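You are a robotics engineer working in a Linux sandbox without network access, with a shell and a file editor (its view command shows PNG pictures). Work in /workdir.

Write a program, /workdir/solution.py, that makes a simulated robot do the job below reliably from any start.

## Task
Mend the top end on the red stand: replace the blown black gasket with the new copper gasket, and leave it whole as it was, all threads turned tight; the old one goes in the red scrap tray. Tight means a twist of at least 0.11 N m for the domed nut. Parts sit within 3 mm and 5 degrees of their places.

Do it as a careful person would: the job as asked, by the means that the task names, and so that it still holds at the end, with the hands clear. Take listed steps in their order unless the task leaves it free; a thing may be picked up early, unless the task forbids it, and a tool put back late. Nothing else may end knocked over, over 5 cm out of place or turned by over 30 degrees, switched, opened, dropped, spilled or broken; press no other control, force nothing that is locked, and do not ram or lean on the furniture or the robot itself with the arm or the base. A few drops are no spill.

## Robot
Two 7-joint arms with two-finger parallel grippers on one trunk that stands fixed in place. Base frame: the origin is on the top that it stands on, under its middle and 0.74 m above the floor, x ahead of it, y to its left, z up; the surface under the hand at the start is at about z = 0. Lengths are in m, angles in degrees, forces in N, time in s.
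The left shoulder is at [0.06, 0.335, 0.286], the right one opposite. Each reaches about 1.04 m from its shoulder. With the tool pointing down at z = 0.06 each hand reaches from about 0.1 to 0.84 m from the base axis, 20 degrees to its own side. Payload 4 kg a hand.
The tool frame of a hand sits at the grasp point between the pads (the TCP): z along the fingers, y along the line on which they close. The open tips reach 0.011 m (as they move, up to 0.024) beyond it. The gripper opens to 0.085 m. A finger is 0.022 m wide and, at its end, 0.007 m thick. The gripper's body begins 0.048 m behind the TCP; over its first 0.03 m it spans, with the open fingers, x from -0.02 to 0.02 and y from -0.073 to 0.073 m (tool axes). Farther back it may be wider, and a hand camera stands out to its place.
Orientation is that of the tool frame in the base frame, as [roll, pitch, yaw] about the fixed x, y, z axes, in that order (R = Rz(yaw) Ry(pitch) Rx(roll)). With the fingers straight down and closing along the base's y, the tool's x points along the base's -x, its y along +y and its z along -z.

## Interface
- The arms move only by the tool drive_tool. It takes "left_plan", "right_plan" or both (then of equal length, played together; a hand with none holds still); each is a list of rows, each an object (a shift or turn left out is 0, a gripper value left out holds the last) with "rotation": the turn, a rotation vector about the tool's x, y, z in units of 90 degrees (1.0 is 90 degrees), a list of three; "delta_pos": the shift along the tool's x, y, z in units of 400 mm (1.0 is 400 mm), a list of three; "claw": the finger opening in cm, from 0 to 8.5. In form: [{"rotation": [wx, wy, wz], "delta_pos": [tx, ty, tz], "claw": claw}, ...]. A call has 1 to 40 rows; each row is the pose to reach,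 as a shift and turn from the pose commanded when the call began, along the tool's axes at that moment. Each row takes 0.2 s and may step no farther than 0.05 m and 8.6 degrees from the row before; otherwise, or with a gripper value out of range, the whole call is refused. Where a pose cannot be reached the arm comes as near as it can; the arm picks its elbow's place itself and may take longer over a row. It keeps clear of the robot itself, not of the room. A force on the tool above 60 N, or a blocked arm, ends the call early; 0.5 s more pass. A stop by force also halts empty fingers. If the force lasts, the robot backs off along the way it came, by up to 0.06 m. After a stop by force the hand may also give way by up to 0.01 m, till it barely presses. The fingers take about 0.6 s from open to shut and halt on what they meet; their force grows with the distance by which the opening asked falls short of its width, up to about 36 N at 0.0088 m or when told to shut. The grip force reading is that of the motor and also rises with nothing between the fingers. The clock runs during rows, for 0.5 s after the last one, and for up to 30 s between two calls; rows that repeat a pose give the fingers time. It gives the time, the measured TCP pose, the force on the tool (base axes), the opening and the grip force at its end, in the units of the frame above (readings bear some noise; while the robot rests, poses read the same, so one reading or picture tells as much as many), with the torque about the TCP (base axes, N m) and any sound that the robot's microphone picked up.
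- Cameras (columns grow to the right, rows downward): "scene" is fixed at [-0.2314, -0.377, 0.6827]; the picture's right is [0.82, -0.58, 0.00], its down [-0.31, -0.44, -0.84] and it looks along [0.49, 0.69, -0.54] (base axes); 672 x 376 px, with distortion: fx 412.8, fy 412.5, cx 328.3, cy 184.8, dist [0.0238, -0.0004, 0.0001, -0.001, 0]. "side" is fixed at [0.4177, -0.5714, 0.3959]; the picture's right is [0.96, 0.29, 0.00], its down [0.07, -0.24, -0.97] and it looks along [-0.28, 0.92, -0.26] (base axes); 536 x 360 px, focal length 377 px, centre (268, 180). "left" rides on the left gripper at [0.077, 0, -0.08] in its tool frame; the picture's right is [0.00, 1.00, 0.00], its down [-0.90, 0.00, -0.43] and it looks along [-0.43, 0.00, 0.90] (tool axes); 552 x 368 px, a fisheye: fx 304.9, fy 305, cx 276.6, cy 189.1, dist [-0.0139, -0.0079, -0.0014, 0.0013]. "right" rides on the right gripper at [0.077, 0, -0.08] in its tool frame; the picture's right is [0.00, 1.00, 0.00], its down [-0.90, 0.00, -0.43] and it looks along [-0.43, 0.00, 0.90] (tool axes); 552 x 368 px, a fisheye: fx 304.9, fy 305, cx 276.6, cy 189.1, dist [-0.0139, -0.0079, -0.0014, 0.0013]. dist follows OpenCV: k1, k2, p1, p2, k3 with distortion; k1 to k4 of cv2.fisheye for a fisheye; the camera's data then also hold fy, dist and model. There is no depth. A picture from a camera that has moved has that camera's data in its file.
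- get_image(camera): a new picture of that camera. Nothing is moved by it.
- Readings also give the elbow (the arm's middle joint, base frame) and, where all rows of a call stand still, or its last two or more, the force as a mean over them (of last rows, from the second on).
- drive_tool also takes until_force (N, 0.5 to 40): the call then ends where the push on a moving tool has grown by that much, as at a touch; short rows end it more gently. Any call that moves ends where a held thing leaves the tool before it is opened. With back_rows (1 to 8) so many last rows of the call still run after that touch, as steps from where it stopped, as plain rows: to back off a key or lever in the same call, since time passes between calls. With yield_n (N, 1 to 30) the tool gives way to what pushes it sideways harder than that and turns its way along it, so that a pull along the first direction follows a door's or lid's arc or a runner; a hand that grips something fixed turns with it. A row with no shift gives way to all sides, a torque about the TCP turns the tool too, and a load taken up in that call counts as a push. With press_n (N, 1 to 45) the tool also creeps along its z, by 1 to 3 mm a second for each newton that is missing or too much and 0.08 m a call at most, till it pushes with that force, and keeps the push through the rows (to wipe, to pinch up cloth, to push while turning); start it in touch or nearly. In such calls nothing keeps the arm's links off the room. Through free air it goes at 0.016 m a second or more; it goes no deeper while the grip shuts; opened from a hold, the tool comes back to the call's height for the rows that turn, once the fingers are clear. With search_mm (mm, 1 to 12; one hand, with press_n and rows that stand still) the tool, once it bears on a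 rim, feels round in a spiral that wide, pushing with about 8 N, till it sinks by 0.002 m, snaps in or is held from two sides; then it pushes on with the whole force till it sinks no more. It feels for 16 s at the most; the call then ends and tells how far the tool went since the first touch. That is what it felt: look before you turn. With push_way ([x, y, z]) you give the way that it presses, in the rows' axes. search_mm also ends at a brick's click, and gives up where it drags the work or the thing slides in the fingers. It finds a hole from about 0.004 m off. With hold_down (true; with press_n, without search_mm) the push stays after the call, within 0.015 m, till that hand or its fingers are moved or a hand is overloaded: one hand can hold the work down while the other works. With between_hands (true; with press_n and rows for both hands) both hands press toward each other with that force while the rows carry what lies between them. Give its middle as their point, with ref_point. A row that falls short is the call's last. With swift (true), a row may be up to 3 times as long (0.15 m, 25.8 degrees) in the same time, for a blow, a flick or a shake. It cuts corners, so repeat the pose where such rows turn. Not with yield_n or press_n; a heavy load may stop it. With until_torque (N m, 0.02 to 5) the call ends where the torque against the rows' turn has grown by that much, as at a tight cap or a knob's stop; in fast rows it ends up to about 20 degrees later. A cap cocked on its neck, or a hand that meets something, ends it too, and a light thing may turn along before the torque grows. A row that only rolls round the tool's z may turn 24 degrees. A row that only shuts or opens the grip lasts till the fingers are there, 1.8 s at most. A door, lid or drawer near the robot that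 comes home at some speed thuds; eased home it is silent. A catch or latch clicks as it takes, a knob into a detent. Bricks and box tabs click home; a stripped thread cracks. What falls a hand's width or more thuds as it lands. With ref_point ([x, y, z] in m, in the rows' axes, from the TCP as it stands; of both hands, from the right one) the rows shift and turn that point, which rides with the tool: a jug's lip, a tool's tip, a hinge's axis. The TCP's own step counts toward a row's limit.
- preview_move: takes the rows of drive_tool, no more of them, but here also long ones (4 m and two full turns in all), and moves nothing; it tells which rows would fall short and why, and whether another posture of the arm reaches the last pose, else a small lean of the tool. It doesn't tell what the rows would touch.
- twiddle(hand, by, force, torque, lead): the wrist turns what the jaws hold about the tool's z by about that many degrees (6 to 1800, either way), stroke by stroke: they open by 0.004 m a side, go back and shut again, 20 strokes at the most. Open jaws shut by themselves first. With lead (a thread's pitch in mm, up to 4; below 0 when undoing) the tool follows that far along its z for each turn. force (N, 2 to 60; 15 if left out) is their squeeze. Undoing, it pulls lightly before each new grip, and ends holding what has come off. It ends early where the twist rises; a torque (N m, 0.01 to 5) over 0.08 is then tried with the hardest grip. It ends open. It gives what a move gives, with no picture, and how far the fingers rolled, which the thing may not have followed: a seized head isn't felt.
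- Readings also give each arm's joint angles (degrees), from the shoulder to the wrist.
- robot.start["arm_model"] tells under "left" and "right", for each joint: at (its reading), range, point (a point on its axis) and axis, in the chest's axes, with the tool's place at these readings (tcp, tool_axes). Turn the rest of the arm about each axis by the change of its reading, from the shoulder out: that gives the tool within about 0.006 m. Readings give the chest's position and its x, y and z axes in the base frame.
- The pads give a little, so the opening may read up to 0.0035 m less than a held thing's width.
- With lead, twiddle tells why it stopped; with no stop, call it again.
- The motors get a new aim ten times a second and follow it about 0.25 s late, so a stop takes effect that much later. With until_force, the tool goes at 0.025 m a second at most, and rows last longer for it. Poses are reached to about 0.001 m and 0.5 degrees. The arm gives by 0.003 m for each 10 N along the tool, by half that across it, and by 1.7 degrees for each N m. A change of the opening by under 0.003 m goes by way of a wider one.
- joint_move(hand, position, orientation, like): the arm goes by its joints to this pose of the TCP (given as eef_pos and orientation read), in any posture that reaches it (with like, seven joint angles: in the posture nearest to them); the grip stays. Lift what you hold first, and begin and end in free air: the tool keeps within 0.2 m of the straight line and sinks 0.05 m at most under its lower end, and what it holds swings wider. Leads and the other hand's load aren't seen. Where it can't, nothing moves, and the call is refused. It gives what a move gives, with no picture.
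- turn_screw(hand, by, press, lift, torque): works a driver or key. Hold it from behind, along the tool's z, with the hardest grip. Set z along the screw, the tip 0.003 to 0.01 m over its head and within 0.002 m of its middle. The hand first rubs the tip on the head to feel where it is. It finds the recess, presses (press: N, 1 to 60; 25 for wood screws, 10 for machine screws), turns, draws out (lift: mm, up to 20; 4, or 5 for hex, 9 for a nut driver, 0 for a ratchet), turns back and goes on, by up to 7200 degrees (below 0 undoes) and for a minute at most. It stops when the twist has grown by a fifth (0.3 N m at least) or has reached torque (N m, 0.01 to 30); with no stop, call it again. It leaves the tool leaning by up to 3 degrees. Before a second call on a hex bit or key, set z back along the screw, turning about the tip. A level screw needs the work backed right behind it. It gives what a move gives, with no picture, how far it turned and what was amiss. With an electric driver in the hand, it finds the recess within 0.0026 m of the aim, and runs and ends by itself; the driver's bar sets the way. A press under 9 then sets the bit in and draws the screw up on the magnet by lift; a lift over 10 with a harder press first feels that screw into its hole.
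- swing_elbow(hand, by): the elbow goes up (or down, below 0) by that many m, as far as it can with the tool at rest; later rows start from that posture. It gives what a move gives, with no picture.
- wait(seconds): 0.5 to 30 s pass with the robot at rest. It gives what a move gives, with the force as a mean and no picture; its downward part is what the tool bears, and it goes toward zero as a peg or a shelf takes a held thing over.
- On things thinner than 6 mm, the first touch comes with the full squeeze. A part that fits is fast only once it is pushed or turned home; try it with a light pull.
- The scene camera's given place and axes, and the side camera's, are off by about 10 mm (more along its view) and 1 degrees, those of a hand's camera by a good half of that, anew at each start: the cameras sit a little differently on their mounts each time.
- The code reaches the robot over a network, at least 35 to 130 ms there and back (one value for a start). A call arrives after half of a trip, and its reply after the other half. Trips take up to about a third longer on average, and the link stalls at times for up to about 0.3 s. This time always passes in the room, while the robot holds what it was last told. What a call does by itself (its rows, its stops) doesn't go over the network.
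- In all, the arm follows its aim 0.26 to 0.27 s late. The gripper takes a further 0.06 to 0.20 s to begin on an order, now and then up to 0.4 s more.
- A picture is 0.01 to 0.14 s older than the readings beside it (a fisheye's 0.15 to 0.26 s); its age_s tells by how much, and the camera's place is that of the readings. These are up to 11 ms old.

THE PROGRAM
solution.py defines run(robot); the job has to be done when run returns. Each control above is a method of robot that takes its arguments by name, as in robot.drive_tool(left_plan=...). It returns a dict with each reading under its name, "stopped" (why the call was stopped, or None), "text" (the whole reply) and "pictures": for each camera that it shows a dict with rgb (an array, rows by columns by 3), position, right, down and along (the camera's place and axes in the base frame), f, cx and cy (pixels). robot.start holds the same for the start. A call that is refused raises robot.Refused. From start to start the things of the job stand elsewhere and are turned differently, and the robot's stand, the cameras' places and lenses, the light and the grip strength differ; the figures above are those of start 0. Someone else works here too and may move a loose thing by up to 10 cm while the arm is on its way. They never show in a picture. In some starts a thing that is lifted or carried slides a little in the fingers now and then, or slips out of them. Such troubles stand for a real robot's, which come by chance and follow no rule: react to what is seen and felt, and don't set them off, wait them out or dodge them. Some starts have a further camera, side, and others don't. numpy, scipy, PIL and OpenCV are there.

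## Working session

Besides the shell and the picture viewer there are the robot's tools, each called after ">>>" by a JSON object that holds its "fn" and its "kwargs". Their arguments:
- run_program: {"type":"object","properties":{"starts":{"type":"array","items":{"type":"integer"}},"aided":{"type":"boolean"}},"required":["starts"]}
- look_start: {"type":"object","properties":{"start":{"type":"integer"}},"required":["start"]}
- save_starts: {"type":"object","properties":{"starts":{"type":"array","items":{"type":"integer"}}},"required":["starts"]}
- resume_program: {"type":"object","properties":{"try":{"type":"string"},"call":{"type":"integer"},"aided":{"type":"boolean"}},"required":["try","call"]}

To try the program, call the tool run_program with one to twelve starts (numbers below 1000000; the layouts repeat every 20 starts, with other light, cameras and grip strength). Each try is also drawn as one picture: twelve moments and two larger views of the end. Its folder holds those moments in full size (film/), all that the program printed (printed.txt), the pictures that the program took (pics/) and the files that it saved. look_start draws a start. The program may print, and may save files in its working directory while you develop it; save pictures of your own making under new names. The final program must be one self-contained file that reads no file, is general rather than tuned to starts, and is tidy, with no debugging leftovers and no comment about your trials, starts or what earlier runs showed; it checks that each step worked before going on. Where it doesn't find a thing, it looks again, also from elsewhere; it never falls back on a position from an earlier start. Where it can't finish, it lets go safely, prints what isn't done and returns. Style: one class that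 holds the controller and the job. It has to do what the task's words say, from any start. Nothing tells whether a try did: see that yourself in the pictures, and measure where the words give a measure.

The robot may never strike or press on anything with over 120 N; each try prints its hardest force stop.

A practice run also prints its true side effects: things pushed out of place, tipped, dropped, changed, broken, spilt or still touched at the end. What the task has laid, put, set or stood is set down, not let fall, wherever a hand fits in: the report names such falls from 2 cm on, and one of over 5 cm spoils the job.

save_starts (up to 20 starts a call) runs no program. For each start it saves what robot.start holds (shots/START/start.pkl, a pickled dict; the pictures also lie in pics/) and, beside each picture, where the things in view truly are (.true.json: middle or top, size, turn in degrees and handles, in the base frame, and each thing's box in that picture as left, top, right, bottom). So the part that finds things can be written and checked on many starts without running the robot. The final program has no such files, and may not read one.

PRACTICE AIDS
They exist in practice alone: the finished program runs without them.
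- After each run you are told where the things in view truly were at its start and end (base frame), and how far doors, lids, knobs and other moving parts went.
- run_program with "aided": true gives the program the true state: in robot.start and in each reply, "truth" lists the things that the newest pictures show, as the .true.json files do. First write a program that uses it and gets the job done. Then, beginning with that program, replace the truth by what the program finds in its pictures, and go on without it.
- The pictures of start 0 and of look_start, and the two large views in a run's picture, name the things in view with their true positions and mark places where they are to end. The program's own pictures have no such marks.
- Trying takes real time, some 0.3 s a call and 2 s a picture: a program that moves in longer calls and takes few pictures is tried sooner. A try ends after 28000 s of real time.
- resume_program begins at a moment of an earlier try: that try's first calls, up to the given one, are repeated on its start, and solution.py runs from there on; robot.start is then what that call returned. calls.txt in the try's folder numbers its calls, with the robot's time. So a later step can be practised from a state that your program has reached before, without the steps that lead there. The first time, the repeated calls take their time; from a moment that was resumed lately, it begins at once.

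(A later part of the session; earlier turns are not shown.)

```bash
cd /workdir; sed -n 1,480p dev/job.py
```

```text
"""Changes the head gasket of the top end on the red stand, with the right hand and its camera.

The four domed nuts come off and are stood on the bench. The head is lifted by its valve springs,
with camshaft and rocker carrier riding on it. The gaskets are changed by their tabs, and all goes
back in reverse. Parts are found by drawing their outlines onto the edges in the pictures.

A pose is (place, axes). The hand is told by place, heading (where its camera points, in degrees
and not wrapped, so that it also tells the wrist's winding) and lean (back from the camera's side).
"""
import itertools
import re

import cv2
import numpy as np
from scipy import ndimage
from scipy.optimize import least_squares
from scipy.spatial.transform import Rotation


def turn(axis, degrees):
    return Rotation.from_euler(axis, degrees, degrees=True).as_matrix()


def wrap(angle, period=360):
    return (angle + period / 2) % period - period / 2


def bearing(vector):
    return np.degrees(np.arctan2(vector[1], vector[0]))


def up(z):
    return np.array([0.0, 0.0, z])


def level(place, z=0.0):
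    return np.array([place[0], place[1], z])


def apart(one, other):
    """Distance as seen from above."""
    return np.linalg.norm((one - other)[..., :2], axis=-1)


def kept_off(place, base, least):
    """The place, pushed straight away from the base if it is nearer than that."""
    return level(base + (place - base) * max(least / apart(place, base), 1), place[2])


def placed(pose, points):
    """Where points that are given in a part's own axes lie when the part has this pose."""
    return pose[0] + points @ pose[1].T


def raised(pose, z):
    return pose[0] + up(z), pose[1]


def tilt(pose):
    return np.degrees(np.arccos(min(pose[1][2, 2], 1.0)))


def tool_axes(heading, lean=0.0):
    return turn('z', heading) @ np.diag([1.0, -1.0, -1.0]) @ turn('y', lean)


def pinching(place, heading, lean):
    """The hand's pose that has its fingertips over the place and its TCP at the place's height."""
    return place - PINCH * level(tool_axes(heading, lean)[:, 2]), heading, lean


def tip_reach(opening):
    """How far the fingertips stand out beyond the TCP."""
    return np.sqrt(0.058 ** 2 - (max(opening - 0.012, 0) / 2) ** 2) - 0.0339


def creases(image, faint):
    """The edges in a picture, as doubled angles whose length nears 1 where the step is well over `faint`."""
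    doubled = ((np.gradient(image, axis=1) + 1j * np.gradient(image, axis=0)) ** 2).sum(2)
    field = doubled / (np.abs(doubled) + faint ** 2)
    return np.dstack([field.real, field.imag]).astype(np.float32)


def draw_nut(axes, sight):
    """A nut with these axes as seen along the z of `sight`, 0.5 mm a pixel and lit from above."""
    across = np.arange(-28, 29, dtype=np.float32) / 2
    u, v, w = np.meshgrid(across, across, np.arange(-13, 13, 0.2, dtype=np.float32), sparse=True)
    x, y, z = (a * u + b * v + c * w for a, b, c in np.float32(axes.T @ sight))
    radius, flats = np.hypot(x, y), np.maximum(np.abs(x), 0.5 * np.abs(x) + 0.866 * np.abs(y))
    solid = (z < -7.5) & (radius < 8.5) | (z < 2.2) & (flats < 7) | (np.hypot(radius, z - 3.2) < 5.8)
    solid &= (z > -9) & ((radius > 3.6) | (z > 1))
    depth = cv2.GaussianBlur(np.where(solid.any(2), 0.2 * solid.argmax(2), 16), (0, 0), 0.6)
    normals = np.dstack([*np.gradient(depth, 0.5)[::-1], -np.ones_like(depth)])
    light = np.maximum(normals @ sight[2] / np.linalg.norm(normals, axis=2), 0) * solid.any(2)
    return cv2.GaussianBlur(light, (0, 0), 1)[..., None]


# Outlines are rows of (point, tangent) in mm, about the middle of the four studs,
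# with the gasket's tab toward -y and z up from the part's foot.

def edge(x0, y0, x1, y1, z):
    length = np.hypot(x1 - x0, y1 - y0)
    count = max(int(length / 1.5), 2)
    u = (np.arange(count) + 0.5) / count
    return np.c_[x0 + (x1 - x0) * u, y0 + (y1 - y0) * u,
                 np.tile([z, (x1 - x0) / length, (y1 - y0) / length, 0], (count, 1))]


def arc(x, y, radius, z, first=0, last=360):
    count = max(int(np.radians(last - first) * radius / 1.2), 3)
    a = np.radians(first + (last - first) * (np.arange(count) + 0.5) / count)
    return np.c_[x + radius * np.cos(a), y + radius * np.sin(a), np.full(count, z),
                 -np.sin(a), np.cos(a), np.zeros(count)]


def mirrored(*lines):
    return np.vstack(lines + tuple(line * [-1, 1, 1, 1, -1, 1] for line in lines))


def plate(x, y0, y1, r, z, gap=0):
    """A rectangle with round corners, left open for `gap` to each side of the middle of its low end."""
    return mirrored(edge(gap, y0, x - r, y0, z), arc(x - r, y0 + r, r, z, 270, 360),
                    edge(x, y0 + r, x, y1 - r, z), arc(x - r, y1 - r, r, z, 0, 90), edge(x - r, y1, 0, y1, z))


def part(name, lines, solids, swatch=((0, 0, 0),), tint=lambda red, blue, light: True):
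    """A part's edges, the boxes that it fills, and where it shows which colour."""
    rows = np.vstack(lines)
    return {'name': name, 'points': rows[:, :3] / 1000, 'tangents': rows[:, 3:],
            'solids': np.reshape(solids, (-1, 2, 3)) / 1000, 'swatch': np.array(swatch) / 1000, 'tint': tint}


STAND_BOLTS = [(x, y, 8) for x in (-48, 48) for y in (-56, 64)]
STUDS = [(24, -29), (-24, 29), (24, 29), (-24, -29)]
STUD_PLACES = np.array([(x, y, 0) for x, y in STUDS]) / 1000
TAB_LINES = mirrored(edge(11, -69, 11, -42, 2), edge(0, -72.6, 8, -72.6, 2))
GASKET_LINES = [plate(36, -40, 52, 9, 2, gap=12), TAB_LINES, plate(22.5, 38, 46.6, 1, 2), arc(0, 0, 19.9, 2),
                *(arc(x, y, 4.8, 2) for x, y in STUDS)]
GASKET_SOLIDS = [[(-36, -40, 0), (36, 52, 1)], [(-11, -73, 0), (11, -40, 1)]]
GASKET_SWATCH = [(0, 31, 2), (30, -16, 2), (29, 0, 2), (-32, -36, 2),
                 *((side * x, y, 2) for x, y in ((30, 14), (12, -31), (31, 43), (13, 28)) for side in (-1, 1))]
GASKET_RIM = np.array([(x, 49.2, 0) for x in range(-20, 21, 5)]) / 1000
DARK = 0.95    # between black gasket and bare metal, as a share of the picture's middle brightness
CASTING_LINES = np.vstack([plate(45.9, -50, 57, 14, 36.5), mirrored(edge(0, 47, 22.7, 47, 40), edge(22.7, 39, 22.7, 47, 40))])
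CARRIER_LINES = np.vstack([
    plate(11.7, -7, 7, 1, 86.5),
    mirrored(edge(0, 38, 26, 38, 76), edge(0, -38, 26, -38, 76), edge(32.8, 15, 32.8, 31, 76),
             edge(32.8, -31, 32.8, -15, 76), arc(33, 0, 13.7, 76, 95, 150), arc(33, 0, 13.7, 76, 210, 265))])
HEAD_LINES = np.vstack([CASTING_LINES, CARRIER_LINES])
HOLE_LINES = np.vstack([arc(x, y, 5, 76) for x, y in STUDS])
HEAD_SOLIDS = np.array([[(-44, -48, 0), (44, 55, 33)], [(-31, -37, 33), (31, 37, 75)], [(-11, -6.5, 75), (11, 6.5, 86)],
                        [(-28, -4, 75), (28, 4, 82)], [(-19, 39, 33), (19, 45, 73)]])
CYLINDER_SOLIDS = [[(-45, -49, 12), (45, 56, 94)], *([(x - 4.5, y - 4.5, 99), (x + 4.5, y + 4.5, 185)] for x, y in STUDS)]
ENGINE_BULK = np.array([[(-50, -54, 12), (50, 61, 195)]]) / 1000

ENGINE = part('top end', [HEAD_LINES + [0, 0, 97, 0, 0, 0], TAB_LINES + [0, 0, 96, 0, 0, 0], plate(58, -66, 74, 1, 8),
                          *(arc(x, y, 7, z) for x, y, z in STAND_BOLTS)],
              [*HEAD_SOLIDS + [0, 0, 97], *CYLINDER_SOLIDS, *([(x - 9, y - 9, 174), (x + 9, y + 9, 191)] for x, y in STUDS)])
HEAD = part('head', [HEAD_LINES, HOLE_LINES], HEAD_SOLIDS)
CASTING = part('casting', [CASTING_LINES, mirrored(edge(0, -40, 27, -40, 40), edge(0, 52, 27, 52, 40))], HEAD_SOLIDS)
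CARRIER = part('rocker carrier', [CARRIER_LINES, HOLE_LINES], HEAD_SOLIDS[1:4])
OLD_GASKET = part('old gasket', GASKET_LINES, GASKET_SOLIDS, GASKET_SWATCH,
                  lambda red, blue, light: np.mean((blue > 0.82) & (red < 1.3) & (light < DARK)) > 0.45)
NEW_GASKET = part('new gasket', GASKET_LINES + [arc(0, 0, 23, 2)], GASKET_SOLIDS, GASKET_SWATCH,
                  lambda red, blue, light: np.mean((blue < 0.82) & (red > 1.05)) > 0.1)    # most of it may glare
TRAY = part('scrap tray', [plate(62.3, -84.6, 84.6, 9, 23)], [],
            [(x, y, 4) for x in (-50, 50) for y in (-60, 0, 60)], lambda red, blue, light: np.median(red) > 1.8)
# The bare seat has much of a gasket's outline, and only the old gasket differs from it in brightness for sure.
SEATED_AGREEMENT = {HEAD['name']: 0.55, OLD_GASKET['name']: 0.42, NEW_GASKET['name']: 0.72}

# Heights over the bench, and the sizes that the fingers meet (m).
GASKET_SEAT, HEAD_SEAT, NUT_SEAT, THREAD_START, STUD_TOP, TRAY_FLOOR = 0.096, 0.097, 0.173, 0.181, 0.185, 0.004
TRAVEL_HEIGHT, RISE_HEIGHT, HIGH_REACH, WRIST_RANGE = 0.24, 0.15, 0.675, 152
PITCH = 0.00125
PINCH = 0.0175    # how far beyond the TCP the pads meet a small thing
NUT_WIDTH, NUT_GRIP, NUT_OPEN = 0.014, 0.0275, 0.023
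NUT_POSTURES = [turn('z', yaw) for yaw in range(0, 60, 15)] + [turn('z', yaw) @ turn('y', 98) for yaw in range(0, 360, 15)]
HEAD_WIDTH, HEAD_GRIP, HEAD_OPEN = 0.065, np.array([0, 0.002, 0.0595]), 0.078
CARRIER_GRIP = np.array([-0.023, 0, 0.085])    # by the sides of its plate, at the end away from the camera
TAB_WIDTH, TAB_GRIP, TAB_OPEN = 0.0215, np.array([0, -0.065, 0.001]), 0.036
TORQUE_AIM, TORQUE_ENOUGH = 0.2, 0.135
ATTEMPTS = 5

# The robot's own footprint; the hand as discs (ahead, aside, height, radius) about its fingertips;
# and what a load and the fingers round it need of the bench, as discs (ahead, aside, radius).
RIGHT_BASE, LEFT_BASE, HOME = np.array([0.06, -0.33, 0]), np.array([0.06, 0.33, 0]), np.array([0.36, -0.03, 0.42])
HAND_ROOM = [*((0, 0, height, 0.05) for height in (0.1, 0.17, 0.24, 0.31)), *((0, y, 0.065, 0.024) for y in (-0.05, 0.05)),
             *((0.08, y, 0.1, 0.025) for y in (-0.033, 0, 0.033))]
NUT_ROOM = {'discs': [(0, 0, 0.016), (0, -0.015, 0.014), (0, 0.015, 0.014)], 'height': NUT_GRIP, 'radius': 0.016, 'ease': 0.2}
HEAD_ROOM = {'discs': [(x, y, 0.023) for x in (-0.03, 0, 0.033) for y in (-0.024, 0, 0.024)],
             'height': HEAD_GRIP[2], 'radius': 0.062, 'ease': 0}
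ALL_ROUND, ANY_YAW = np.arange(-180, 180, 15), np.arange(-180, 180, 7.5)
CELL = 0.003


class TopEndRepair:
    def __init__(self, robot):
        self.robot = robot
        self.reading = robot.start
        self.adopt_measured_pose()
        self.mount = np.zeros(6)    # how far the hand camera sits off its given place and axes
        self.poses = {}             # where each part was last known to be
        self.held = None            # the part in the hand, with its pose in the tool's frame
        self.engine = self.gasket_seat = self.bench = None
        self.overviews = []         # pictures of the bench as it was at first
        self.taken = {}             # places on the bench that are in use, as (middle, radius)
        self.nuts = []              # each with its 'stud' and, while it is off, the 'place' where it was last known to be

    # ---------------------------------------------------------------- moving

    def tool(self):
        return (np.array(self.reading['right_eef_pos']),
                Rotation.from_euler('xyz', self.reading['right_orientation'], degrees=True).as_matrix())

    def fingertips(self):
        place, axes = self.tool()
        return place + PINCH * axes[:, 2]

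    def opening(self):
        return self.reading['right_opening']

    def holds(self, width):
        return abs(self.opening() - width) < 0.003

    def adopt_measured_pose(self):
        self.aim = self.place, axes = self.tool()
        wound = self.reading['right_joint angles'][6] + bearing(self.place - RIGHT_BASE)
        self.heading = wound + wrap(bearing(axes[:, 1]) + 90 - wound)
        self.lean = round(np.degrees(np.arcsin(axes[2, 0])) / 3) * 3

    def here(self):
        return self.place, self.heading, self.lean

    def deviation(self):
        """The shift and turn from where the hand should be to where it is."""
        place, axes = self.tool()
        return place - self.place, Rotation.from_matrix(axes @ tool_axes(self.heading, self.lean).T).as_rotvec()

    @staticmethod
    def line(start, end, step=0.045, opening=None):
        """Waypoints (place, heading, lean, opening) from start to end, easing into the last."""
        length = np.linalg.norm(end[0] - start[0])
        most = 23.5 if start[2] == end[2] == 0 and length < min(0.004, 3e-5 * abs(end[1] - start[1])) else 8.3
        count = int(np.ceil(max(length / step, np.hypot(end[1] - start[1], end[2] - start[2]) / most, 1e-6)))
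        shares = [i / count for i in range(1, count)]
        shares += [1 - rest / length for rest in (0.012, 0.004, 0.001) if rest < 0.6 * length / count] + [1]
        return [(*(a + (b - a) * share for a, b in zip(start, end)), opening) for share in shares]

    def rows(self, way):
        rows, turning = [], np.zeros(3)
        for place, heading, lean, opening in way:
            short = Rotation.from_matrix(self.aim[1].T @ tool_axes(heading, lean)).as_rotvec(degrees=True)
            long = short * (1 - 360 / max(np.linalg.norm(short), 1e-9))
            turning = min(short, long, key=lambda other: np.linalg.norm(other - turning))
            rows.append({'delta_pos': (self.aim[1].T @ (place - self.aim[0]) / 0.4).tolist(),
                         'rotation': (turning / 90).tolist()})
            if opening is not None:
                rows[-1]['claw'] = 100 * opening
        return rows

    def drive(self, way, **options):
        """Plays the waypoints. False if a touch, a twist, a lost load or the arm's reach ended them early."""
        for first in range(0, len(way), 40):
            start, rows = self.place, way[first:first + 40]
            self.reading = self.robot.drive_tool(right_plan=self.rows(rows), **options)
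            self.place, self.heading, self.lean, _ = rows[-1]
            self.aim = self.place, tool_axes(self.heading, self.lean)
            stopped, (shift, twist) = self.reading['stopped'], self.deviation()
            short = np.linalg.norm(shift) > 0.008 or np.linalg.norm(twist) > 0.1
            if stopped and 'until_force' in options and 'measured' not in stopped:
                along = (self.place - start) / np.linalg.norm(self.place - start)
                self.place = start + along * ((self.tool()[0] - start) @ along)
                self.aim = self.place, self.aim[1]
            elif stopped or short or 'press_n' in options:
                self.adopt_measured_pose()
            if stopped and 'left the tool' in stopped:
                print(f'The {self.held[0]["name"] if self.held else "nut"} has slipped out of the fingers.')
            elif stopped and not options:
                raise RuntimeError(stopped)
            if stopped or short:
                return False
        return True

    def move(self, place, heading=None, lean=None, step=0.045, **options):
        end = place, self.heading if heading is None else heading, self.lean if lean is None else lean
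        return self.drive(self.line(self.here(), end, step), **options)

    def feel(self, place, force):
        """Moves gently toward the place. True if something stopped the hand on the way."""
        return not self.move(place, step=0.004, until_force=force)

    def grip(self, opening):
        self.drive([(*self.here(), opening)] * 2)

    def settle(self):
        """Trims the aim in free air until the hand reads where it was told to be."""
        for _ in range(2):
            shift, twist = self.deviation()
            if np.abs(shift).max() < 0.0006 and np.linalg.norm(twist) < 0.007:
                return
            self.aim = self.aim[0] + 0.7 * shift, Rotation.from_rotvec(0.7 * twist).as_matrix() @ self.aim[1]
            self.drive([(*self.here(), None)])

    def reach(self, way):
        """How many of the waypoints the arm can reach, one after the other."""
        short = self.robot.preview_move(right_plan=self.rows(way)).get('right hand would fall short')
        return int(re.search(r'\d+', short).group()) - 1 if short else len(way)

    def way_up(self, pose, height):
        """Corners from the pose up to the height. On the way a hand far out draws in, and one leaning for a nut rights itself."""
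        place, heading, lean = pose
        upright = lean if self.held or 0 <= lean <= 20 else 0
        stretch = max(apart(place, RIGHT_BASE) / HIGH_REACH, 1)
        top = level(RIGHT_BASE + (place - RIGHT_BASE) / stretch, max(place[2], height))
        if upright == lean and stretch == 1:
            return [pose, (top, heading, lean)]
        return [pose, (level(place, max(place[2], RISE_HEIGHT)), heading, lean),
                (kept_off(top, LEFT_BASE, 0.16 if stretch > 1 else 0), heading, upright)]

    def route(self, place, heading, lean, detour=False):
        """The corners of a way to the pose: straight up, across above everything, and straight down.

        Close to either shoulder the hand makes a detour to do its turning farther out. None if there is no way."""
        there = place, heading, lean
        if apart(place, self.place) < 0.008 and abs(heading - self.heading) + abs(lean - self.lean) < 8:
            return [self.here(), there] if self.reach([(*there, None)]) else None
        height = max(TRAVEL_HEIGHT, STUD_TOP + 0.017 + self.hang() if self.held and self.held[0] is HEAD else 0)
        rise, fall = self.way_up(self.here(), height), self.way_up(there, height)[::-1]
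        hub = kept_off(kept_off((rise[-1][0] + fall[0][0]) / 2, RIGHT_BASE, 0.42), LEFT_BASE, 0.24)
        facing = bearing(hub - RIGHT_BASE)
        turning = [(hub, np.clip(pose[1], facing - WRIST_RANGE, facing + WRIST_RANGE), pose[2]) for pose in (rise[-1], fall[0])]
        choices = [rise + fall, rise + turning + fall]
        if detour or min(apart(self.place, RIGHT_BASE), apart(place, RIGHT_BASE)) < 0.36 and abs(heading - self.heading) > 60:
            choices.reverse()
        for corners in choices:
            legs = [self.line(start, end) for start, end in zip(corners, corners[1:])]
            skip = sum(map(len, legs)) // (41 - len(legs)) + 1
            way = [point for leg in legs for point in leg[::-skip][::-1]]
            if self.reach(way) == len(way):
                return corners
        return None

    def travel(self, place, heading, lean=0, opening=None, exact=True):
        """False if the load was lost on the way."""
        for detour in (False, True, True):
            corners = self.route(place, heading, lean, detour)
            if not corners:
                break
            way = [(*self.here(), None)]
            for start, end in zip(corners, corners[1:]):
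                rising = end[0][2] > start[0][2] and end is not corners[-1]
                way += self.line(start, end, 0.025 if self.held else 0.045, None if rising else opening)
            arrived = self.drive(way)
            if arrived and exact:
                self.settle()
            if arrived or self.reading['stopped']:
                return arrived
        raise RuntimeError('there is no way for the arm')

    def first_reachable(self, hand_poses):
        """The first (place, heading, lean) that the arm can travel to, with its heading wound to suit the wrist."""
        for place, heading, lean in hand_poses:
            facing = bearing(place - RIGHT_BASE)
            hand = place, facing + wrap(heading - facing), lean
            if self.route(*hand):
                return hand
        return None

    def hand_for(self, pose):
        """The hand's place, heading and lean that bring the held part to the pose."""
        _, offset, relative = self.held
        axes = pose[1] @ relative.T
        heading = self.heading + wrap(bearing(axes[:, 1]) + 90 - self.heading)
        lean = np.degrees(np.arcsin(axes[2, 0]))
        return pose[0] - tool_axes(heading, lean) @ offset, heading, lean

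    def held_pose(self):
        (place, axes), (_, offset, relative) = self.tool(), self.held
        return place + axes @ offset, axes @ relative

    def hang(self):
        """How far the held part's foot is below the TCP."""
        return self.tool()[0][2] - self.held_pose()[0][2]

    def note_held(self, model, pose):
        place, axes = self.tool()
        self.held = model, (pose[0] - place) @ axes, axes.T @ pose[1]

    def release(self):
        if self.held:
            self.poses[self.held[0]['name']], self.held = self.held_pose(), None
        self.grip(min(max(self.opening() + 0.014, 0.026), 0.08))

    def put_down(self):
        """Lowers whatever is in the fingers until it rests, lets go and lifts the hand clear."""
        if self.opening() > 0.003 and self.reading['right_grasp_force'] > 5:
            self.feel(level(self.place, 0.015), 8 if self.opening() > 0.04 else 3)
        self.release()
        self.move(self.place + up(0.05))

    def go_home(self):
        """Lifts the empty hand high over the bench and brings the arm into its usual posture."""
        for corner in self.way_up(self.here(), TRAVEL_HEIGHT)[1:]:
            self.move(*corner)
        self.move(level(0.7 * self.place + 0.3 * HOME, HOME[2]))
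        self.reading = self.robot.joint_move(hand='right', position=HOME.tolist(), orientation=[180, 0, 90],
                                             like=[45, 15, 0, 70, 0, 95, 45])
        self.adopt_measured_pose()

    def untwist(self):
        """Goes home if the shoulder has swung round or the elbow or wrist has turned over."""
        angles = self.reading['right_joint angles']
        if not self.held and (abs(angles[0] - bearing(self.place - RIGHT_BASE)) > 75 or angles[3] < 8 or angles[5] < 0):
            self.go_home()

    def stow_left_arm(self, shoulder):
        """Folds the left arm out to its side, its shoulder turned by the given angle."""
        angles = [shoulder, -10, shoulder + 75, 80, 10, 100, -150]
        model = self.robot.start['arm_model']['left']
        place, axes = np.array(model['tcp']), np.array(model['tool_axes']).T
        for angle, at, point, axis in reversed(list(zip(angles, model['at'], model['point'], model['axis']))):
            rotation = Rotation.from_rotvec(np.array(axis) * (angle - at), degrees=True).as_matrix()
            place, axes = point + rotation @ (place - point), rotation @ axes
        self.reading = self.robot.joint_move(
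            hand='left', position=(place + self.robot.start['chest position']).tolist(),
            orientation=Rotation.from_matrix(axes).as_euler('xyz', degrees=True).tolist(), like=angles)

    # ---------------------------------------------------------------- seeing

    def look(self):
        picture = self.robot.get_image(camera='right')['pictures']['right']
        image = cv2.GaussianBlur(np.asarray(picture['rgb'], np.float32), (0, 0), 0.6)
        half, tip = self.opening() / 2 - 0.0015, tip_reach(self.opening()) + 0.002
        finger = np.array([[(-0.013, half, -0.03), (0.013, half + 0.018, tip)],
                           [(-0.019, half, -0.07), (0.019, half + 0.05, tip - 0.04)]])
        screens = {'fingers': (self.tool(), np.vstack([finger, finger * [1, -1, 1]]))}
        if self.engine:
            screens[ENGINE['name']] = self.engine, np.array(CYLINDER_SOLIDS) / 1000
        if self.held:
            screens[self.held[0]['name']] = self.held_pose(), self.held[0]['solids']
        axes = np.array([picture['right'], picture['down'], picture['along']], float).T
        return {'image': image / max(np.median(image.max(2)), 1), 'position': np.array(picture['position'], float),
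                'axes': Rotation.from_matrix(axes).as_matrix(), 'focal': np.array([picture['f'], picture['fy']]),
                'centre': np.array([picture['cx'], picture['cy']]), 'dist': list(picture['dist']), 'screens': screens,
                'hand': self.here()}

    def look_from(self, hand_poses):
        """A picture from the first of the poses that the arm can reach; None if it reaches none."""
        self.untwist()
        hand = self.first_reachable(hand_poses)
        if hand:
            self.travel(*hand, opening=None if self.held else 0.085, exact=False)
        return hand and self.look()

    def look_around(self, place):
        """Yields pictures of the place from above, each from another side or from higher up."""
        heading = self.heading
        for height, side in itertools.product((0.3, 0.4), (0, 180, 90, -90)):
            offsets = [(0, 0.55 * height, 0), (0, -0.55 * height, 0)] if self.held else [(0.03, 0, 0)]
            spots = [level(place, height) + turn('z', heading + side) @ offset for offset in offsets]
            view = self.look_from((spot, heading + side, 0) for spot in sorted(spots, key=lambda spot: -spot[0]))
            if view:
                yield view

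    def camera(self, view, mount=None):
        mount = self.mount if mount is None else mount
        return view['position'] + view['axes'] @ mount[:3], view['axes'] @ Rotation.from_rotvec(mount[3:]).as_matrix()

    def project(self, view, points, mount=None):
        place, axes = self.camera(view, mount)
        local = (points - place) @ axes
        radial = np.maximum(np.hypot(local[..., 0], local[..., 1]), 1e-9)
        angle = np.arctan2(radial, local[..., 2])
        bent = angle * np.polyval([*view['dist'][::-1], 1], np.minimum(angle, 1.4) ** 2)
        return local[..., :2] * (bent / radial)[..., None] * view['focal'] + view['centre']

    def visible(self, view, points, **screens):
        """Which points lie in the picture with no box between them and the camera."""
        pixels = self.project(view, points)
        seen = (pixels > 4).all(-1) & (pixels < np.array(view['image'].shape[1::-1]) - 5).all(-1)
```

```bash
cd /workdir; sed -n 480,940p dev/job.py
```

```text
        seen = (pixels > 4).all(-1) & (pixels < np.array(view['image'].shape[1::-1]) - 5).all(-1)
        for (place, axes), boxes in {**view['screens'], **screens}.values():
            local = (points - place) @ axes
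            way = (self.camera(view)[0] - place) @ axes - local + 1e-9
            for low, high in boxes:
                cuts = (low - local) / way, (high - local) / way
                enter, leave = np.minimum(*cuts).max(-1), np.maximum(*cuts).min(-1)
                seen &= (enter > leave) | (leave < 0.005) | (enter > 1)
        return seen

    @staticmethod
    def sample(view, pixels):
        x, y = np.moveaxis(pixels.astype(np.float32), -1, 0)
        return cv2.remap(view['image'], x, y, cv2.INTER_CUBIC, borderMode=cv2.BORDER_REPLICATE)

    def from_above(self, view, middle, grid, **screens):
        """The picture laid onto the level plane through `middle` (rows along y), and where it is valid."""
        points = middle + np.stack(np.broadcast_arrays(grid, grid[:, None], 0), axis=-1)
        return self.sample(view, self.project(view, points)), self.visible(view, points, **screens)

    def outline(self, view, model, pose):
        """Which of the model's points show, their pixels, and the directions across its edges there."""
        points = placed(pose, model['points'])
        seen = self.visible(view, points, **{model['name']: (pose, model['solids'])})
        pixels = self.project(view, points[seen])
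        along = self.project(view, points[seen] + 1e-4 * model['tangents'][seen] @ pose[1].T) - pixels
        return seen, pixels, along[:, ::-1] * [1, -1] / np.linalg.norm(along, axis=1)[:, None]

    def agreement(self, view, model, pose):
        """From 0 to 1: how well the picture shows this part, in its own colour, at this pose."""
        seen, pixels, normals = self.outline(view, model, pose)
        in_hand = self.held and self.held[0] is model
        if seen.mean() < (0.2 if in_hand or model is TRAY else 0.4):
            return 0.0
        swatch = placed(pose, model['swatch'])
        swatch = swatch[self.visible(view, swatch, **{model['name']: (pose, [])})]
        if len(swatch) and not in_hand:
            red, green, blue = np.maximum(self.sample(view, self.project(view, swatch)[None])[0].T, 1e-3)
            if not model['tint'](red / green, blue / green, green):
                return 0.0
        across, along = (((self.sample(view, (pixels + way)[None]) - self.sample(view, (pixels - way)[None])) ** 2).sum(2)
                         for way in (normals, normals[:, ::-1] * [1, -1]))
        return float(np.mean((across - along) / (across + along + 0.06 ** 2)))

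    def match_edges(self, view, model, pose, span):
        """For each point of the model that shows: the strongest edge near it, within `span` metres."""
        seen, pixels, normals = self.outline(view, model, pose)
        if seen.sum() < 8:
            return None
        distances = np.linalg.norm(placed(pose, model['points'][seen]) - self.camera(view)[0], axis=1)
        width = np.clip(span * view['focal'][0] / distances, 1.2, 30)
        steps = np.arange(-int(4 * width.max()) - 2, int(4 * width.max()) + 3) / 2
        profiles = self.sample(view, pixels[:, None] + steps[:, None] * normals[:, None])
        slopes = 2 * np.linalg.norm(np.gradient(ndimage.uniform_filter1d(profiles, 3, axis=0), axis=1), axis=2)
        peaks = (slopes[:, 1:-1] >= slopes[:, :-2]) & (slopes[:, 1:-1] > slopes[:, 2:])
        merit = peaks * np.sqrt(slopes[:, 1:-1]) * np.exp(-0.5 * (steps[1:-1] / width[:, None]) ** 2)
        best = merit.argmax(1) + 1
        before, at, after = (slopes[np.arange(len(best)), best + i] for i in (-1, 0, 1))
        offsets = steps[best] + 0.25 * np.clip((before - after) / np.minimum(before - 2 * at + after, -1e-9), -1, 1)
        return view, seen, pixels + offsets[:, None] * normals, normals, np.clip(at / 0.06 - 0.15, 0, 1) * (merit.max(1) > 0)

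    def adjust(self, matches, model, pose, free, tolerance):
        """Moves the pose onto the matched edges. `free` names its freedoms; a 'C' also frees the camera's mount."""
        matches = [match for match in matches if match]
        if not matches:
            return pose
        free = np.array([letter in free for letter in 'xyzXYZCCCCCC'])
        scale = np.repeat([1e-3, 1e-2, 1e-3, 3e-3], 3)
        weights = np.concatenate([match[4] for match in matches])

        def unpack(x):
            change = np.zeros(12)
            change[free] = x * scale[free]
            return (pose[0] + change[:3], pose[1] @ Rotation.from_rotvec(change[3:6]).as_matrix()), self.mount + change[6:]

        def misses(x):
            moved, mount = unpack(x)
            points = placed(moved, model['points'])
            across = [((self.project(view, points[seen], mount) - pixels) * normals).sum(1)
                      for view, seen, pixels, normals, _ in matches]
            return np.r_[np.concatenate(across) * weights, 0.1 * x]

        pose, self.mount = unpack(least_squares(misses, np.zeros(free.sum()), loss='cauchy', f_scale=tolerance, max_nfev=15).x)
        return pose

    def fit(self, views, model, pose, free='xyZ', spans=(0.003, 0.0015, 0.0008, 0.0005)):
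        for span in spans:
            matches = [self.match_edges(view, model, pose, span) for view in views]
            pose = self.adjust(matches, model, pose, free, max(span * 600, 0.4))
        return pose

    def search(self, view, model, middle, radius, yaws=ANY_YAW, cell=0.002):
        """Yields the upright poses near `middle` at which the model's edges agree best with the picture."""
        size, count = int(np.linalg.norm(model['points'][:, :2], axis=1).max() / cell) + 2, int(radius / cell)
        grid = np.arange(-count - size, count + size + 1) * cell
        scores = np.zeros((len(yaws), 2 * count + 1, 2 * count + 1), np.float32)
        for z in np.unique(model['points'][:, 2]):
            image, valid = self.from_above(view, middle + up(z), grid)
            field = cv2.GaussianBlur(creases(image, 0.04) * valid[..., None], (0, 0), 0.8)
            layer = model['points'][:, 2] == z
            for score, yaw in zip(scores, yaws):
                spots = np.rint((model['points'][layer] @ turn('z', yaw).T)[:, :2] / cell).astype(int) + size
                tangents = model['tangents'][layer] @ turn('z', yaw).T
                doubled = -(tangents[:, 0] + 1j * tangents[:, 1]) ** 2
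                stamp = np.zeros((2 * size + 1, 2 * size + 1, 2), np.float32)
                np.add.at(stamp, (spots[:, 1], spots[:, 0]), np.c_[doubled.real, doubled.imag])
                score += cv2.matchTemplate(field, stamp, cv2.TM_CCORR)
        for _ in range(3):
            index, row, column = np.unravel_index(scores.argmax(), scores.shape)
            yield middle + np.array([column - count, row - count, 0]) * cell, turn('z', yaws[index])
            scores[:, max(row - 10, 0):row + 11, max(column - 10, 0):column + 11] = 0

    def best_fit(self, view, model, guesses, free, least=0.5):
        """The pose that the picture bears out, starting from the guesses; None if it bears out none."""
        best = None
        for guess in guesses:
            pose = self.fit([view], model, guess, free)
            agreement = self.agreement(view, model, pose)
            if agreement > least:
                best, least = pose, agreement
            if agreement > (0.9 if model is TRAY else 0.65):
                break
        return best

    def spot(self, view, model, near, radius):
        """The part's pose in this picture: seated, caught on the studs, or else lying on the bench or on something low."""
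        if model is TRAY:
            known = [self.poses[TRAY['name']]] if TRAY['name'] in self.poses else []
            return self.best_fit(view, TRAY, itertools.chain(known, self.search(view, TRAY, level(near), 0.33)), 'xyZ')
        # The head looks much the same from either end, but is never turned round.
        yaws = bearing(self.engine[1][:, 0]) + np.arange(-82.5, 90, 7.5) if model is HEAD else ANY_YAW
        if model['name'] in self.poses and apart(near, self.engine[0]) < 0.04 + radius:
            height = HEAD_SEAT if model is HEAD else GASKET_SEAT
            seat = raised(self.engine, height)
            pose = self.best_fit(view, model, [seat], 'xyzZ', SEATED_AGREEMENT[model['name']])
            if pose:
                return pose
            leans = [(0, 0)] if model is HEAD else [(0, 0), (0, 12), (0, -12), *((x, 0) for x in (10, -10, 20, -20, 30, -30))]
            hanging = ((seat[0] + up(z), seat[1] @ turn('xy', lean)) for z in np.arange(0, 0.095, 0.01) for lean in leans)
            on_top = self.search(view, model, level(seat[0], STUD_TOP), 0.05, yaws)
            pose = self.best_fit(view, model, itertools.chain(hanging, on_top), 'xyzXYZ')
            if pose and not self.seated(pose, height):
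                return pose
        if model is HEAD:
            return self.best_fit(view, HEAD, self.search(view, HEAD, level(near), radius, yaws), 'xyzZ')
        poses = [self.best_fit(view, model, self.search(view, model, level(near, z), radius), free)
                 for z, free in ((0.002, 'xyzXYZ'), (0.011, 'xyzXYZ'), (0.02, 'xyzZ'))]
        return max(filter(None, poses), key=lambda pose: self.agreement(view, model, pose) - 0.004 * tilt(pose), default=None)

    def spot_piece(self, view, model, whole):
        """The pose of one piece of the head that stands on the bench at about that pose; None if it does not show plainly."""
        middle, yaws = level(whole[0]), bearing(whole[1][:, 0]) + np.arange(-21, 22, 3)
        guesses = (middle, whole[1]), *self.search(view, model, middle, 0.016, yaws, 0.001)
        poses = [self.best_fit(view, model, [guess], 'xyZ', 0.65) for guess in guesses]
        return max(filter(None, poses), key=lambda pose: self.agreement(view, model, pose), default=None)

    def find(self, model, *views):
        """Finds a part in the given pictures or, failing that, in new ones taken round its last place."""
        near = self.poses.get(model['name'], self.engine)[0]
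        for view in itertools.chain(views, self.look_around(near)):
            pose = self.spot(view, model, near, 0.03) or self.spot(view, model, near, 0.33)
            if pose:
                self.poses[model['name']] = pose
                return pose
        raise RuntimeError(f'the {model["name"]} is nowhere to be seen')

    def see_held(self):
        """Measures how the part sits in the fingers now. False if it is not there."""
        model, (place, axes), pivot = self.held[0], self.held_pose(), self.fingertips()
        guesses = ((pivot + axes @ turn('x', angle) @ (axes.T @ (place - pivot) + shift), axes @ turn('x', angle))
                   for angle in (0, -6, 6, -12, 12, -20, 20, -30)
                   for shift in ((0, 0, 0), (0, 0, -0.005), (0, 0.005, 0), (0, -0.005, 0)))
        pose = self.opening() > 0.003 and self.best_fit(self.look(), model, guesses, 'xyzXZ')
        if pose:
            self.note_held(model, pose)
        return bool(pose)

    def see_nut(self, view, near, least, others=()):
        """The pose of a steel-grey nut that stands or lies within about 14 mm of the place; None if there is none."""
        place, camera = self.camera(view)
        along = near + up(0.008) - place
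        sight = np.array([np.cross(camera[:, 1], along), np.cross(along, np.cross(camera[:, 1], along)), along]).T
        sight /= np.linalg.norm(sight, axis=0)
        grid = np.arange(-56, 57) * 0.0005
        rays = along + grid[:, None] * sight[:, 0] + grid[:, None, None] * sight[:, 1]
        image = np.log(np.maximum(self.sample(view, self.project(view, place + rays)), 0) + 0.1)
        field = cv2.GaussianBlur(creases(image, 0.08), (0, 0), 1.3)
        disc = np.float32(np.hypot(*np.mgrid[-28:29, -28:29]) < 27)
        strength = np.sqrt(cv2.matchTemplate((field ** 2).sum(2), disc, cv2.TM_CCORR) + 15)
        places = (place + rays * (near[2] + 0.0085 - place[2]) / rays[..., 2:])[28:-28, 28:-28]
        bolts = placed(self.engine, np.array(STAND_BOLTS) / 1000)
        reddish = ndimage.uniform_filter(np.float32(image[..., 0] - image[..., 2] > 0.25), 17)[28:-28, 28:-28]
        allowed = (reddish < 0.6) & np.all([apart(places, other) > 0.008 for other in (*bolts, *others)], axis=0)
        best = None
        for axes in NUT_POSTURES:
            stamp = cv2.GaussianBlur(creases(draw_nut(axes, sight), 0.09), (0, 0), 1.3) * disc[..., None]
            score = allowed * cv2.matchTemplate(field, stamp / np.linalg.norm(stamp), cv2.TM_CCORR) / strength + 0.04 * axes[2, 2]
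            if score.max() > least:
                best, least = (level(places.reshape(-1, 3)[score.argmax()], near[2]), axes), score.max()
        return best

    def changes(self, pairs, floor, least):
        """Places at that height where something of a nut's size differs within the pairs of pictures, plainest first."""
        grid = np.arange(-330, 331) * 0.001 if floor == 0 else np.arange(-90, 91) * 0.001
        middle, bulk = level(self.engine[0], floor), (self.engine, ENGINE_BULK if floor == 0 else [])
        total, count = np.zeros((len(grid), len(grid))), 1
        for pair in pairs:
            (now, valid), (then, also) = (self.from_above(view, middle + up(0.007), grid, bulk=bulk) for view in pair)
            now, then = (np.log(np.maximum(image, 0) + 0.1) for image in (now, then))
            now -= cv2.GaussianBlur(now - then, (0, 0), 12)
            differing = np.maximum(now - cv2.dilate(then, None), cv2.erode(then, None) - now).max(2)
            differing = np.clip(differing / 0.1 - 0.3, 0, 1) * (valid & also)
            total += np.maximum(cv2.GaussianBlur(differing, (0, 0), 5) - 1.5 * cv2.GaussianBlur(differing, (0, 0), 14), 0)
            count += valid & also
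        plainness = total / count
        peaks = np.argwhere((plainness == ndimage.maximum_filter(plainness, 21)) & (plainness > least))
        return [middle + (grid[column], grid[row], 0) for row, column in sorted(peaks, key=lambda peak: -plainness[tuple(peak)])]

    # ---------------------------------------------------------------- room on the bench

    def map_bench(self, views):
        """Maps how far each spot is from anything on the bench ('ground'), from the engine and the robot ('solid'),
        and from these and whatever else is so big that it may be tall ('air')."""
        grid = np.arange(-110, 111) * CELL
        points = self.engine[0] + np.stack(np.broadcast_arrays(grid, grid[:, None], 0), axis=-1)
        layers = [self.from_above(view, self.engine[0], grid, bulk=(self.engine, ENGINE_BULK)) for view in views]
        mosaic = np.ma.median(np.ma.array([np.log(np.maximum(image, 0.02)) for image, _ in layers],
                                          mask=[np.dstack([~valid] * 3) for _, valid in layers]), axis=0)
        known, mosaic = ~np.ma.getmaskarray(mosaic)[..., 0], mosaic.filled(0)
        hue = ndimage.uniform_filter(mosaic[..., ::2] - mosaic[..., 1:2], (2, 2, 1))
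        local = np.abs((points - self.engine[0]) @ self.engine[1] - [0, 0.004, 0])[..., :2]
        off_stand = (local - [0.058, 0.07]).max(-1)
        off_robot = np.min([apart(points, base) for base in (up(0), LEFT_BASE, RIGHT_BASE)], axis=0)
        robot, solid = off_robot < 0.08, (off_robot < 0.062) | ((local - [0.047, 0.055]).max(-1) < 0)
        free = np.zeros_like(known)
        for bare, tolerance in (((off_stand > 0.008) & (off_stand < 0.022), 0.22),
                                (apart(points, np.array([0.06, 0.15, 0])) < 0.03, 0.07)):
            if (bare & known).any():
                alike = known & (np.linalg.norm(hue - np.median(hue[bare & known], axis=0), axis=2) < tolerance)
                alike &= ndimage.morphological_gradient(mosaic[..., 1], 3) < 0.3
                labels, _ = ndimage.label(ndimage.binary_opening(alike & ~robot, iterations=3))
                free |= np.isin(labels, labels[bare]) & (labels > 0)
        free = ndimage.binary_closing(free, iterations=2) & (off_stand > 0)
        tray = self.poses[TRAY['name']]
        low = free | (np.abs((points - tray[0]) @ tray[1])[..., :2] < [0.066, 0.088]).all(-1)
        wide = ndimage.distance_transform_edt(np.pad(~low, 12, constant_values=True)) * CELL > 0.066
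        tall = robot | solid | (ndimage.distance_transform_edt(~wide)[12:-12, 12:-12] * CELL < 0.033)
        self.bench = {'points': points, **{kind: ndimage.distance_transform_edt(~things) * CELL
                                           for kind, things in (('ground', ~free), ('solid', solid), ('air', tall))}}

    def clearance(self, kind, points):
        return ndimage.map_coordinates(self.bench[kind], (points - self.bench['points'][0, 0])[:, 1::-1].T / CELL, order=1)

    def air_room(self, places, heading, lean=0, kind='air'):
        """How much room the hand has to spare from tall things when its fingertips are at these places."""
        return np.min([self.clearance(kind, places + tool_axes(heading, lean) @ (ahead, aside, -height)) - radius
                       for ahead, aside, height, radius in HAND_ROOM], axis=0)

    def ground_room(self, places, heading, need):
        """How much room a load and the fingers have to spare on the bench at these places."""
        spare = []
        for ahead, aside, radius in need['discs']:
            points = places + turn('z', heading) @ (ahead, aside, 0)
            spare.append(self.clearance('ground', points) - radius)
            spare += [apart(points, middle) - size - radius for middle, size in self.taken.values()]
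        return np.min(spare, axis=0)

    def choose_spot(self, near, need, headings, lean=0):
        """A free place near the given one to set something down, as the hand's pose there.

        The hand must also have room there when upright, and for any (turn, lean) that the need names under 'next'.
        Its 'ease' tells how much to prefer places well within reach, away from the left arm and ahead of the trunk."""
        ways = list(dict.fromkeys([(0, lean), (0, 0), *need.get('next', ())]))
        places = self.bench['points']
        places = places[(self.bench['ground'] > 0.015) & (np.abs(apart(places, RIGHT_BASE) - 0.475) < 0.195)]
        merits = np.min([[np.minimum(self.air_room(places, heading + turned, leaning), self.ground_room(places, heading + turned, need))
                          for heading in headings] for turned, leaning in ways], axis=0)
        awkward = np.maximum([apart(places, RIGHT_BASE) - 0.6, 0.25 - apart(places, LEFT_BASE), 0.16 - places[:, 0]], 0).sum(0)
        merits = np.where(merits > 0, np.minimum(merits, 0.012) - 0.04 * apart(places, near) - need['ease'] * awkward, -np.inf)
        for _ in range(60):
            which, best = np.unravel_index(merits.argmax(), merits.shape)
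            if merits[which, best] == -np.inf:
                break
            hands = [self.first_reachable([pinching(level(places[best], need['height']), headings[which] + turned, leaning)])
                     for turned, leaning in ways]
            if all(hands):
                return hands[0]
            merits[np.ix_(np.abs(wrap(np.subtract(headings, headings[which]))) < 20, apart(places, places[best]) < 0.03)] = -np.inf
        raise RuntimeError('there is no free place on the bench')

    def set_down(self, name, near, need, headings, lean, force):
        """Stands the load on a free place and lets go. False if it was lost before that."""
        width = self.opening()
        self.taken.pop(name, None)
        for attempt in range(ATTEMPTS):
            place, heading, _ = self.choose_spot(near, need, headings, lean)
            if not self.travel(place + up(0.03), heading, lean):
                return False
            self.feel(place - up(0.012), force)
            if not self.holds(width):
                return False
            if self.place[2] < place[2] + 0.011 or self.held and self.see_held() and self.held_pose()[0][2] < 0.008:
                self.taken[name] = level(self.fingertips()), need['radius']
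                self.release()
                return True
            self.taken[name, attempt] = level(self.fingertips()), need['radius']
        raise RuntimeError('every place that looked free is in use')

    # ---------------------------------------------------------------- surveying

    def survey(self):
        try:
            self.stow_left_arm(25)
        except self.robot.Refused:
            self.travel(np.array([0.4, -0.2, 0.42]), self.heading, exact=False)
            self.stow_left_arm(25)
        for x, y, heading in ((0.25, 0.08, 180), (0.33, 0.08, 0), (0.35, -0.15, 90), (0.35, 0.2, 0), (0.55, 0, 0)):
            view = self.look_from([(np.array([x, y, 0.42]), heading, 0)])
            if view and self.measure_engine(view):
                return
        raise RuntimeError('the top end is nowhere to be seen')

    def measure_engine(self, overview):
        """Finds the top end, then looks at it from all sides, which also shows how the camera is mounted."""
        yaws = np.array([-4, 0, 4])
        guesses = [next(self.search(overview, ENGINE, place, 0.016, bearing(axes[:, 0]) + side + yaws))
                   for place, axes in self.search(overview, ENGINE, level(self.place), 0.26) for side in (0, 180)]
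        merits = [self.agreement(overview, ENGINE, self.fit([overview], ENGINE, guess, 'xyzZ')) for guess in guesses]
        if max(merits) < 0.35:
            return False
        pose = guesses[np.argmax(merits)]
        nearest = min(placed(pose, STUD_PLACES), key=lambda stud: apart(stud, LEFT_BASE))
        self.stow_left_arm(float(np.clip(-bearing(nearest - LEFT_BASE), 15, 60)))
        views = [overview]
        for heading, ahead, height in ((180, -0.01, 0.3), (90, -0.01, 0.3), (0, -0.01, 0.3), (0, 0.08, 0.34), (-90, -0.01, 0.3)):
            view = self.look_from((level(pose[0], height) + turn('z', heading + off) @ (ahead, 0, 0), heading + off, 0)
                                  for off in (0, 25, -25))
            views += [view] if view else []
        matches = []
        for view in views:
            own = next(self.search(view, ENGINE, pose[0], 0.026, bearing(pose[1][:, 0]) + yaws, 0.0015))
            matches.append(self.match_edges(view, ENGINE, self.fit([view], ENGINE, own, 'xyzZ'), 0.0006))
        for tolerance in (10, 2):
            pose = self.adjust(matches, ENGINE, pose, 'xyZC', tolerance)
        pose = self.fit(views, ENGINE, pose, 'xyZC', (0.0012, 0.0008, 0.0005, 0.0005))
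        if len(views) < 4 or np.mean([self.agreement(view, ENGINE, pose) for view in views]) < 0.5:
            self.mount = np.zeros(6)
            return False
        self.engine, self.gasket_seat, self.overviews = pose, raised(pose, GASKET_SEAT), views
        self.poses.update({HEAD['name']: raised(pose, HEAD_SEAT), OLD_GASKET['name']: self.gasket_seat})
        self.nuts = [{'name': f'nut {number}', 'stud': stud} for number, stud in enumerate(placed(pose, STUD_PLACES), 1)]
        self.find(TRAY, *views)
        self.map_bench(views)
        gasket = self.poses['rest'] = self.find(NEW_GASKET, *views)
        self.taken['tab'] = placed(gasket, TAB_GRIP), 0.055
        self.taken[HEAD['name']] = self.choose_spot(pose[0], HEAD_ROOM, self.head_headings(pose))[0], HEAD_ROOM['radius']
        return True

    # ---------------------------------------------------------------- nuts

    def measure_stroke(self, nut):
        """Finds the headings between which the hand can turn over a stud: whole flats, starting square on."""
        self.untwist()
        stud, facing = nut['stud'], bearing(nut['stud'] - RIGHT_BASE)
        outward = max(bearing(stud - LEFT_BASE), -60)
        hand = self.first_reachable((level(stud, 0.225), outward + off, 0) for off in (0, 30, -30, 60, 120))
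        if not hand:
            raise RuntimeError(f'{nut["name"]} is out of reach')
        self.travel(*hand, opening=None if self.holds(NUT_WIDTH) else NUT_OPEN)
        ends = []
        for side in (-1, 1):
            headings = np.r_[np.arange(self.heading, facing + side * WRIST_RANGE, side * 8)[:39], facing + side * WRIST_RANGE]
            count = self.reach([(level(stud, NUT_SEAT + NUT_GRIP), heading, 0, None) for heading in headings])
            ends.append(headings[max(count - 1, 0)])
        stroke = (ends[1] - ends[0]) // 60 * 60
        if stroke < 60:
            raise RuntimeError(f'there is no room to turn {nut["name"]}')
        low = ends[0] + (bearing(self.engine[1][:, 1]) - ends[0]) % 60
        nut['low'] = low if low + stroke <= ends[1] else (ends[0] + ends[1] - stroke) / 2
        nut['high'] = nut['low'] + stroke

    def regrip(self, place, heading):
        """Waypoints that open the fingers, roll to the heading and shut them on the nut again."""
        return [(*self.here(), NUT_OPEN), (self.place, self.heading, 0, None),
                *self.line((self.place, self.heading, 0), (place, heading, 0)), (place, heading, 0, 0.0)]

    def comes_off(self, nut):
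        """Pulls lightly on the gripped nut. True if it follows the hand past the end of the thread."""
        self.feel(level(nut['stud'], THREAD_START + NUT_GRIP + 0.009), 5)
        return self.holds(NUT_WIDTH) and self.tool()[0][2] > THREAD_START + NUT_GRIP + 0.005

    def unscrew(self, nut, height):
        """Turns the nut up its stud from that height, stroke by stroke, until it is off or the fingers find none."""
        stroke = nut['high'] - nut['low']
        for turned in np.arange(0, 3300, stroke):
            place = level(nut['stud'], min(height + PITCH * turned / 360, THREAD_START) + NUT_GRIP)
            end = place + up(PITCH * stroke / 360 + 0.0012)
            self.drive(self.regrip(place, nut['low']) + self.line((place, nut['low'], 0), (end, nut['high'], 0))
                       + [(end, nut['high'], 0, None)])
            nearly_off = height + PITCH * (turned + stroke) / 360 > THREAD_START - 0.0018
            if not self.holds(NUT_WIDTH) or nearly_off and self.comes_off(nut):
                return
        raise RuntimeError(f'{nut["name"]} does not come off')

    def take_from_stud(self, nut, height):
        """Unscrews the nut that stands at that height on its stud. False if there is none."""
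        self.measure_stroke(nut)
        self.move(self.place, nut['low'])
        if not self.feel(level(nut['stud'], height + NUT_GRIP), 8):
            self.unscrew(nut, height)
        return self.holds(NUT_WIDTH)

    def stand_nut(self, nut, need=NUT_ROOM, lean=0):
        """Sets the held nut down on its stud's side of the engine. True if it is seen upright there."""
        outward = self.engine[0] + 4 * (nut['stud'] - self.engine[0])
        parked = self.opening() > 0.011 and self.set_down(nut['name'], outward, need, ALL_ROUND, lean, 2.5)
        nut.update(place=level(self.fingertips()), heading=self.heading)
        return parked and self.still_stands(nut)

    def park_nut(self, nut):
        nut.update(place=level(self.fingertips()), centred=True)
        if not (self.holds(NUT_WIDTH) and self.stand_nut(nut)):
            self.recover_nut(nut, [])

    def still_stands(self, nut):
        """Hovers over the place where the nut was left. True if it is seen upright there."""
        self.untwist()
        hand = self.first_reachable([(level(nut['place'], 0.08), nut['heading'], 0)])
        pose = hand and self.travel(*hand, opening=0.03) and self.see_nut(self.look(), nut['place'], 0.33)
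        if pose and not (nut['centred'] and apart(pose[0], nut['place']) < 0.003):
            nut.update(place=pose[0], centred=False)
        return bool(pose) and tilt(pose) < 45

    def take_off_nuts(self):
        for nut in self.nuts:
            if 'place' not in nut:
                self.take_from_stud(nut, NUT_SEAT)
                self.park_nut(nut)
            elif nut['name'] not in self.taken:
                self.recover_nut(nut, [])

    def nut_room(self, place, heading, lean):
        """What room the hand and the open fingers have to spare for taking a nut here, on the bench or on the engine."""
        corners = place + np.array([(x, y, 0) for x in (-0.011, 0, 0.011) for y in (-0.021, 0.021)]) @ turn('z', heading).T
        if place[2] == 0:
            hand, fingers = self.air_room(place[None], heading, lean)[0], self.clearance('ground', corners)
        else:
            hand, fingers = 1 if lean == 0 else -1, np.min([apart(corners, nut['stud']) for nut in self.nuts], axis=0) - 0.011
        for nut in self.nuts:
            if nut['name'] in self.taken:
                fingers = np.minimum(fingers, apart(corners, nut['place']) - 0.009)
        return min(hand, 0.006), np.clip(fingers, 0, 0.006).mean()

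    def nut_grasps(self, place, avoid):
        """The hand's poses that can take a nut at this place, the best first.

        Over bare bench these include, last, those that come close to something that may or may not be tall."""
        merits, bare = {}, place[2] == 0 and self.clearance('ground', place[None])[0] > 0
        for heading, lean in itertools.product(ALL_ROUND, (0, -20, 20)):
            hand, fingers = self.nut_room(place, heading, lean)
            if hand > -0.002 or bare and self.air_room(place[None], heading, lean, 'solid')[0] > 0:
```

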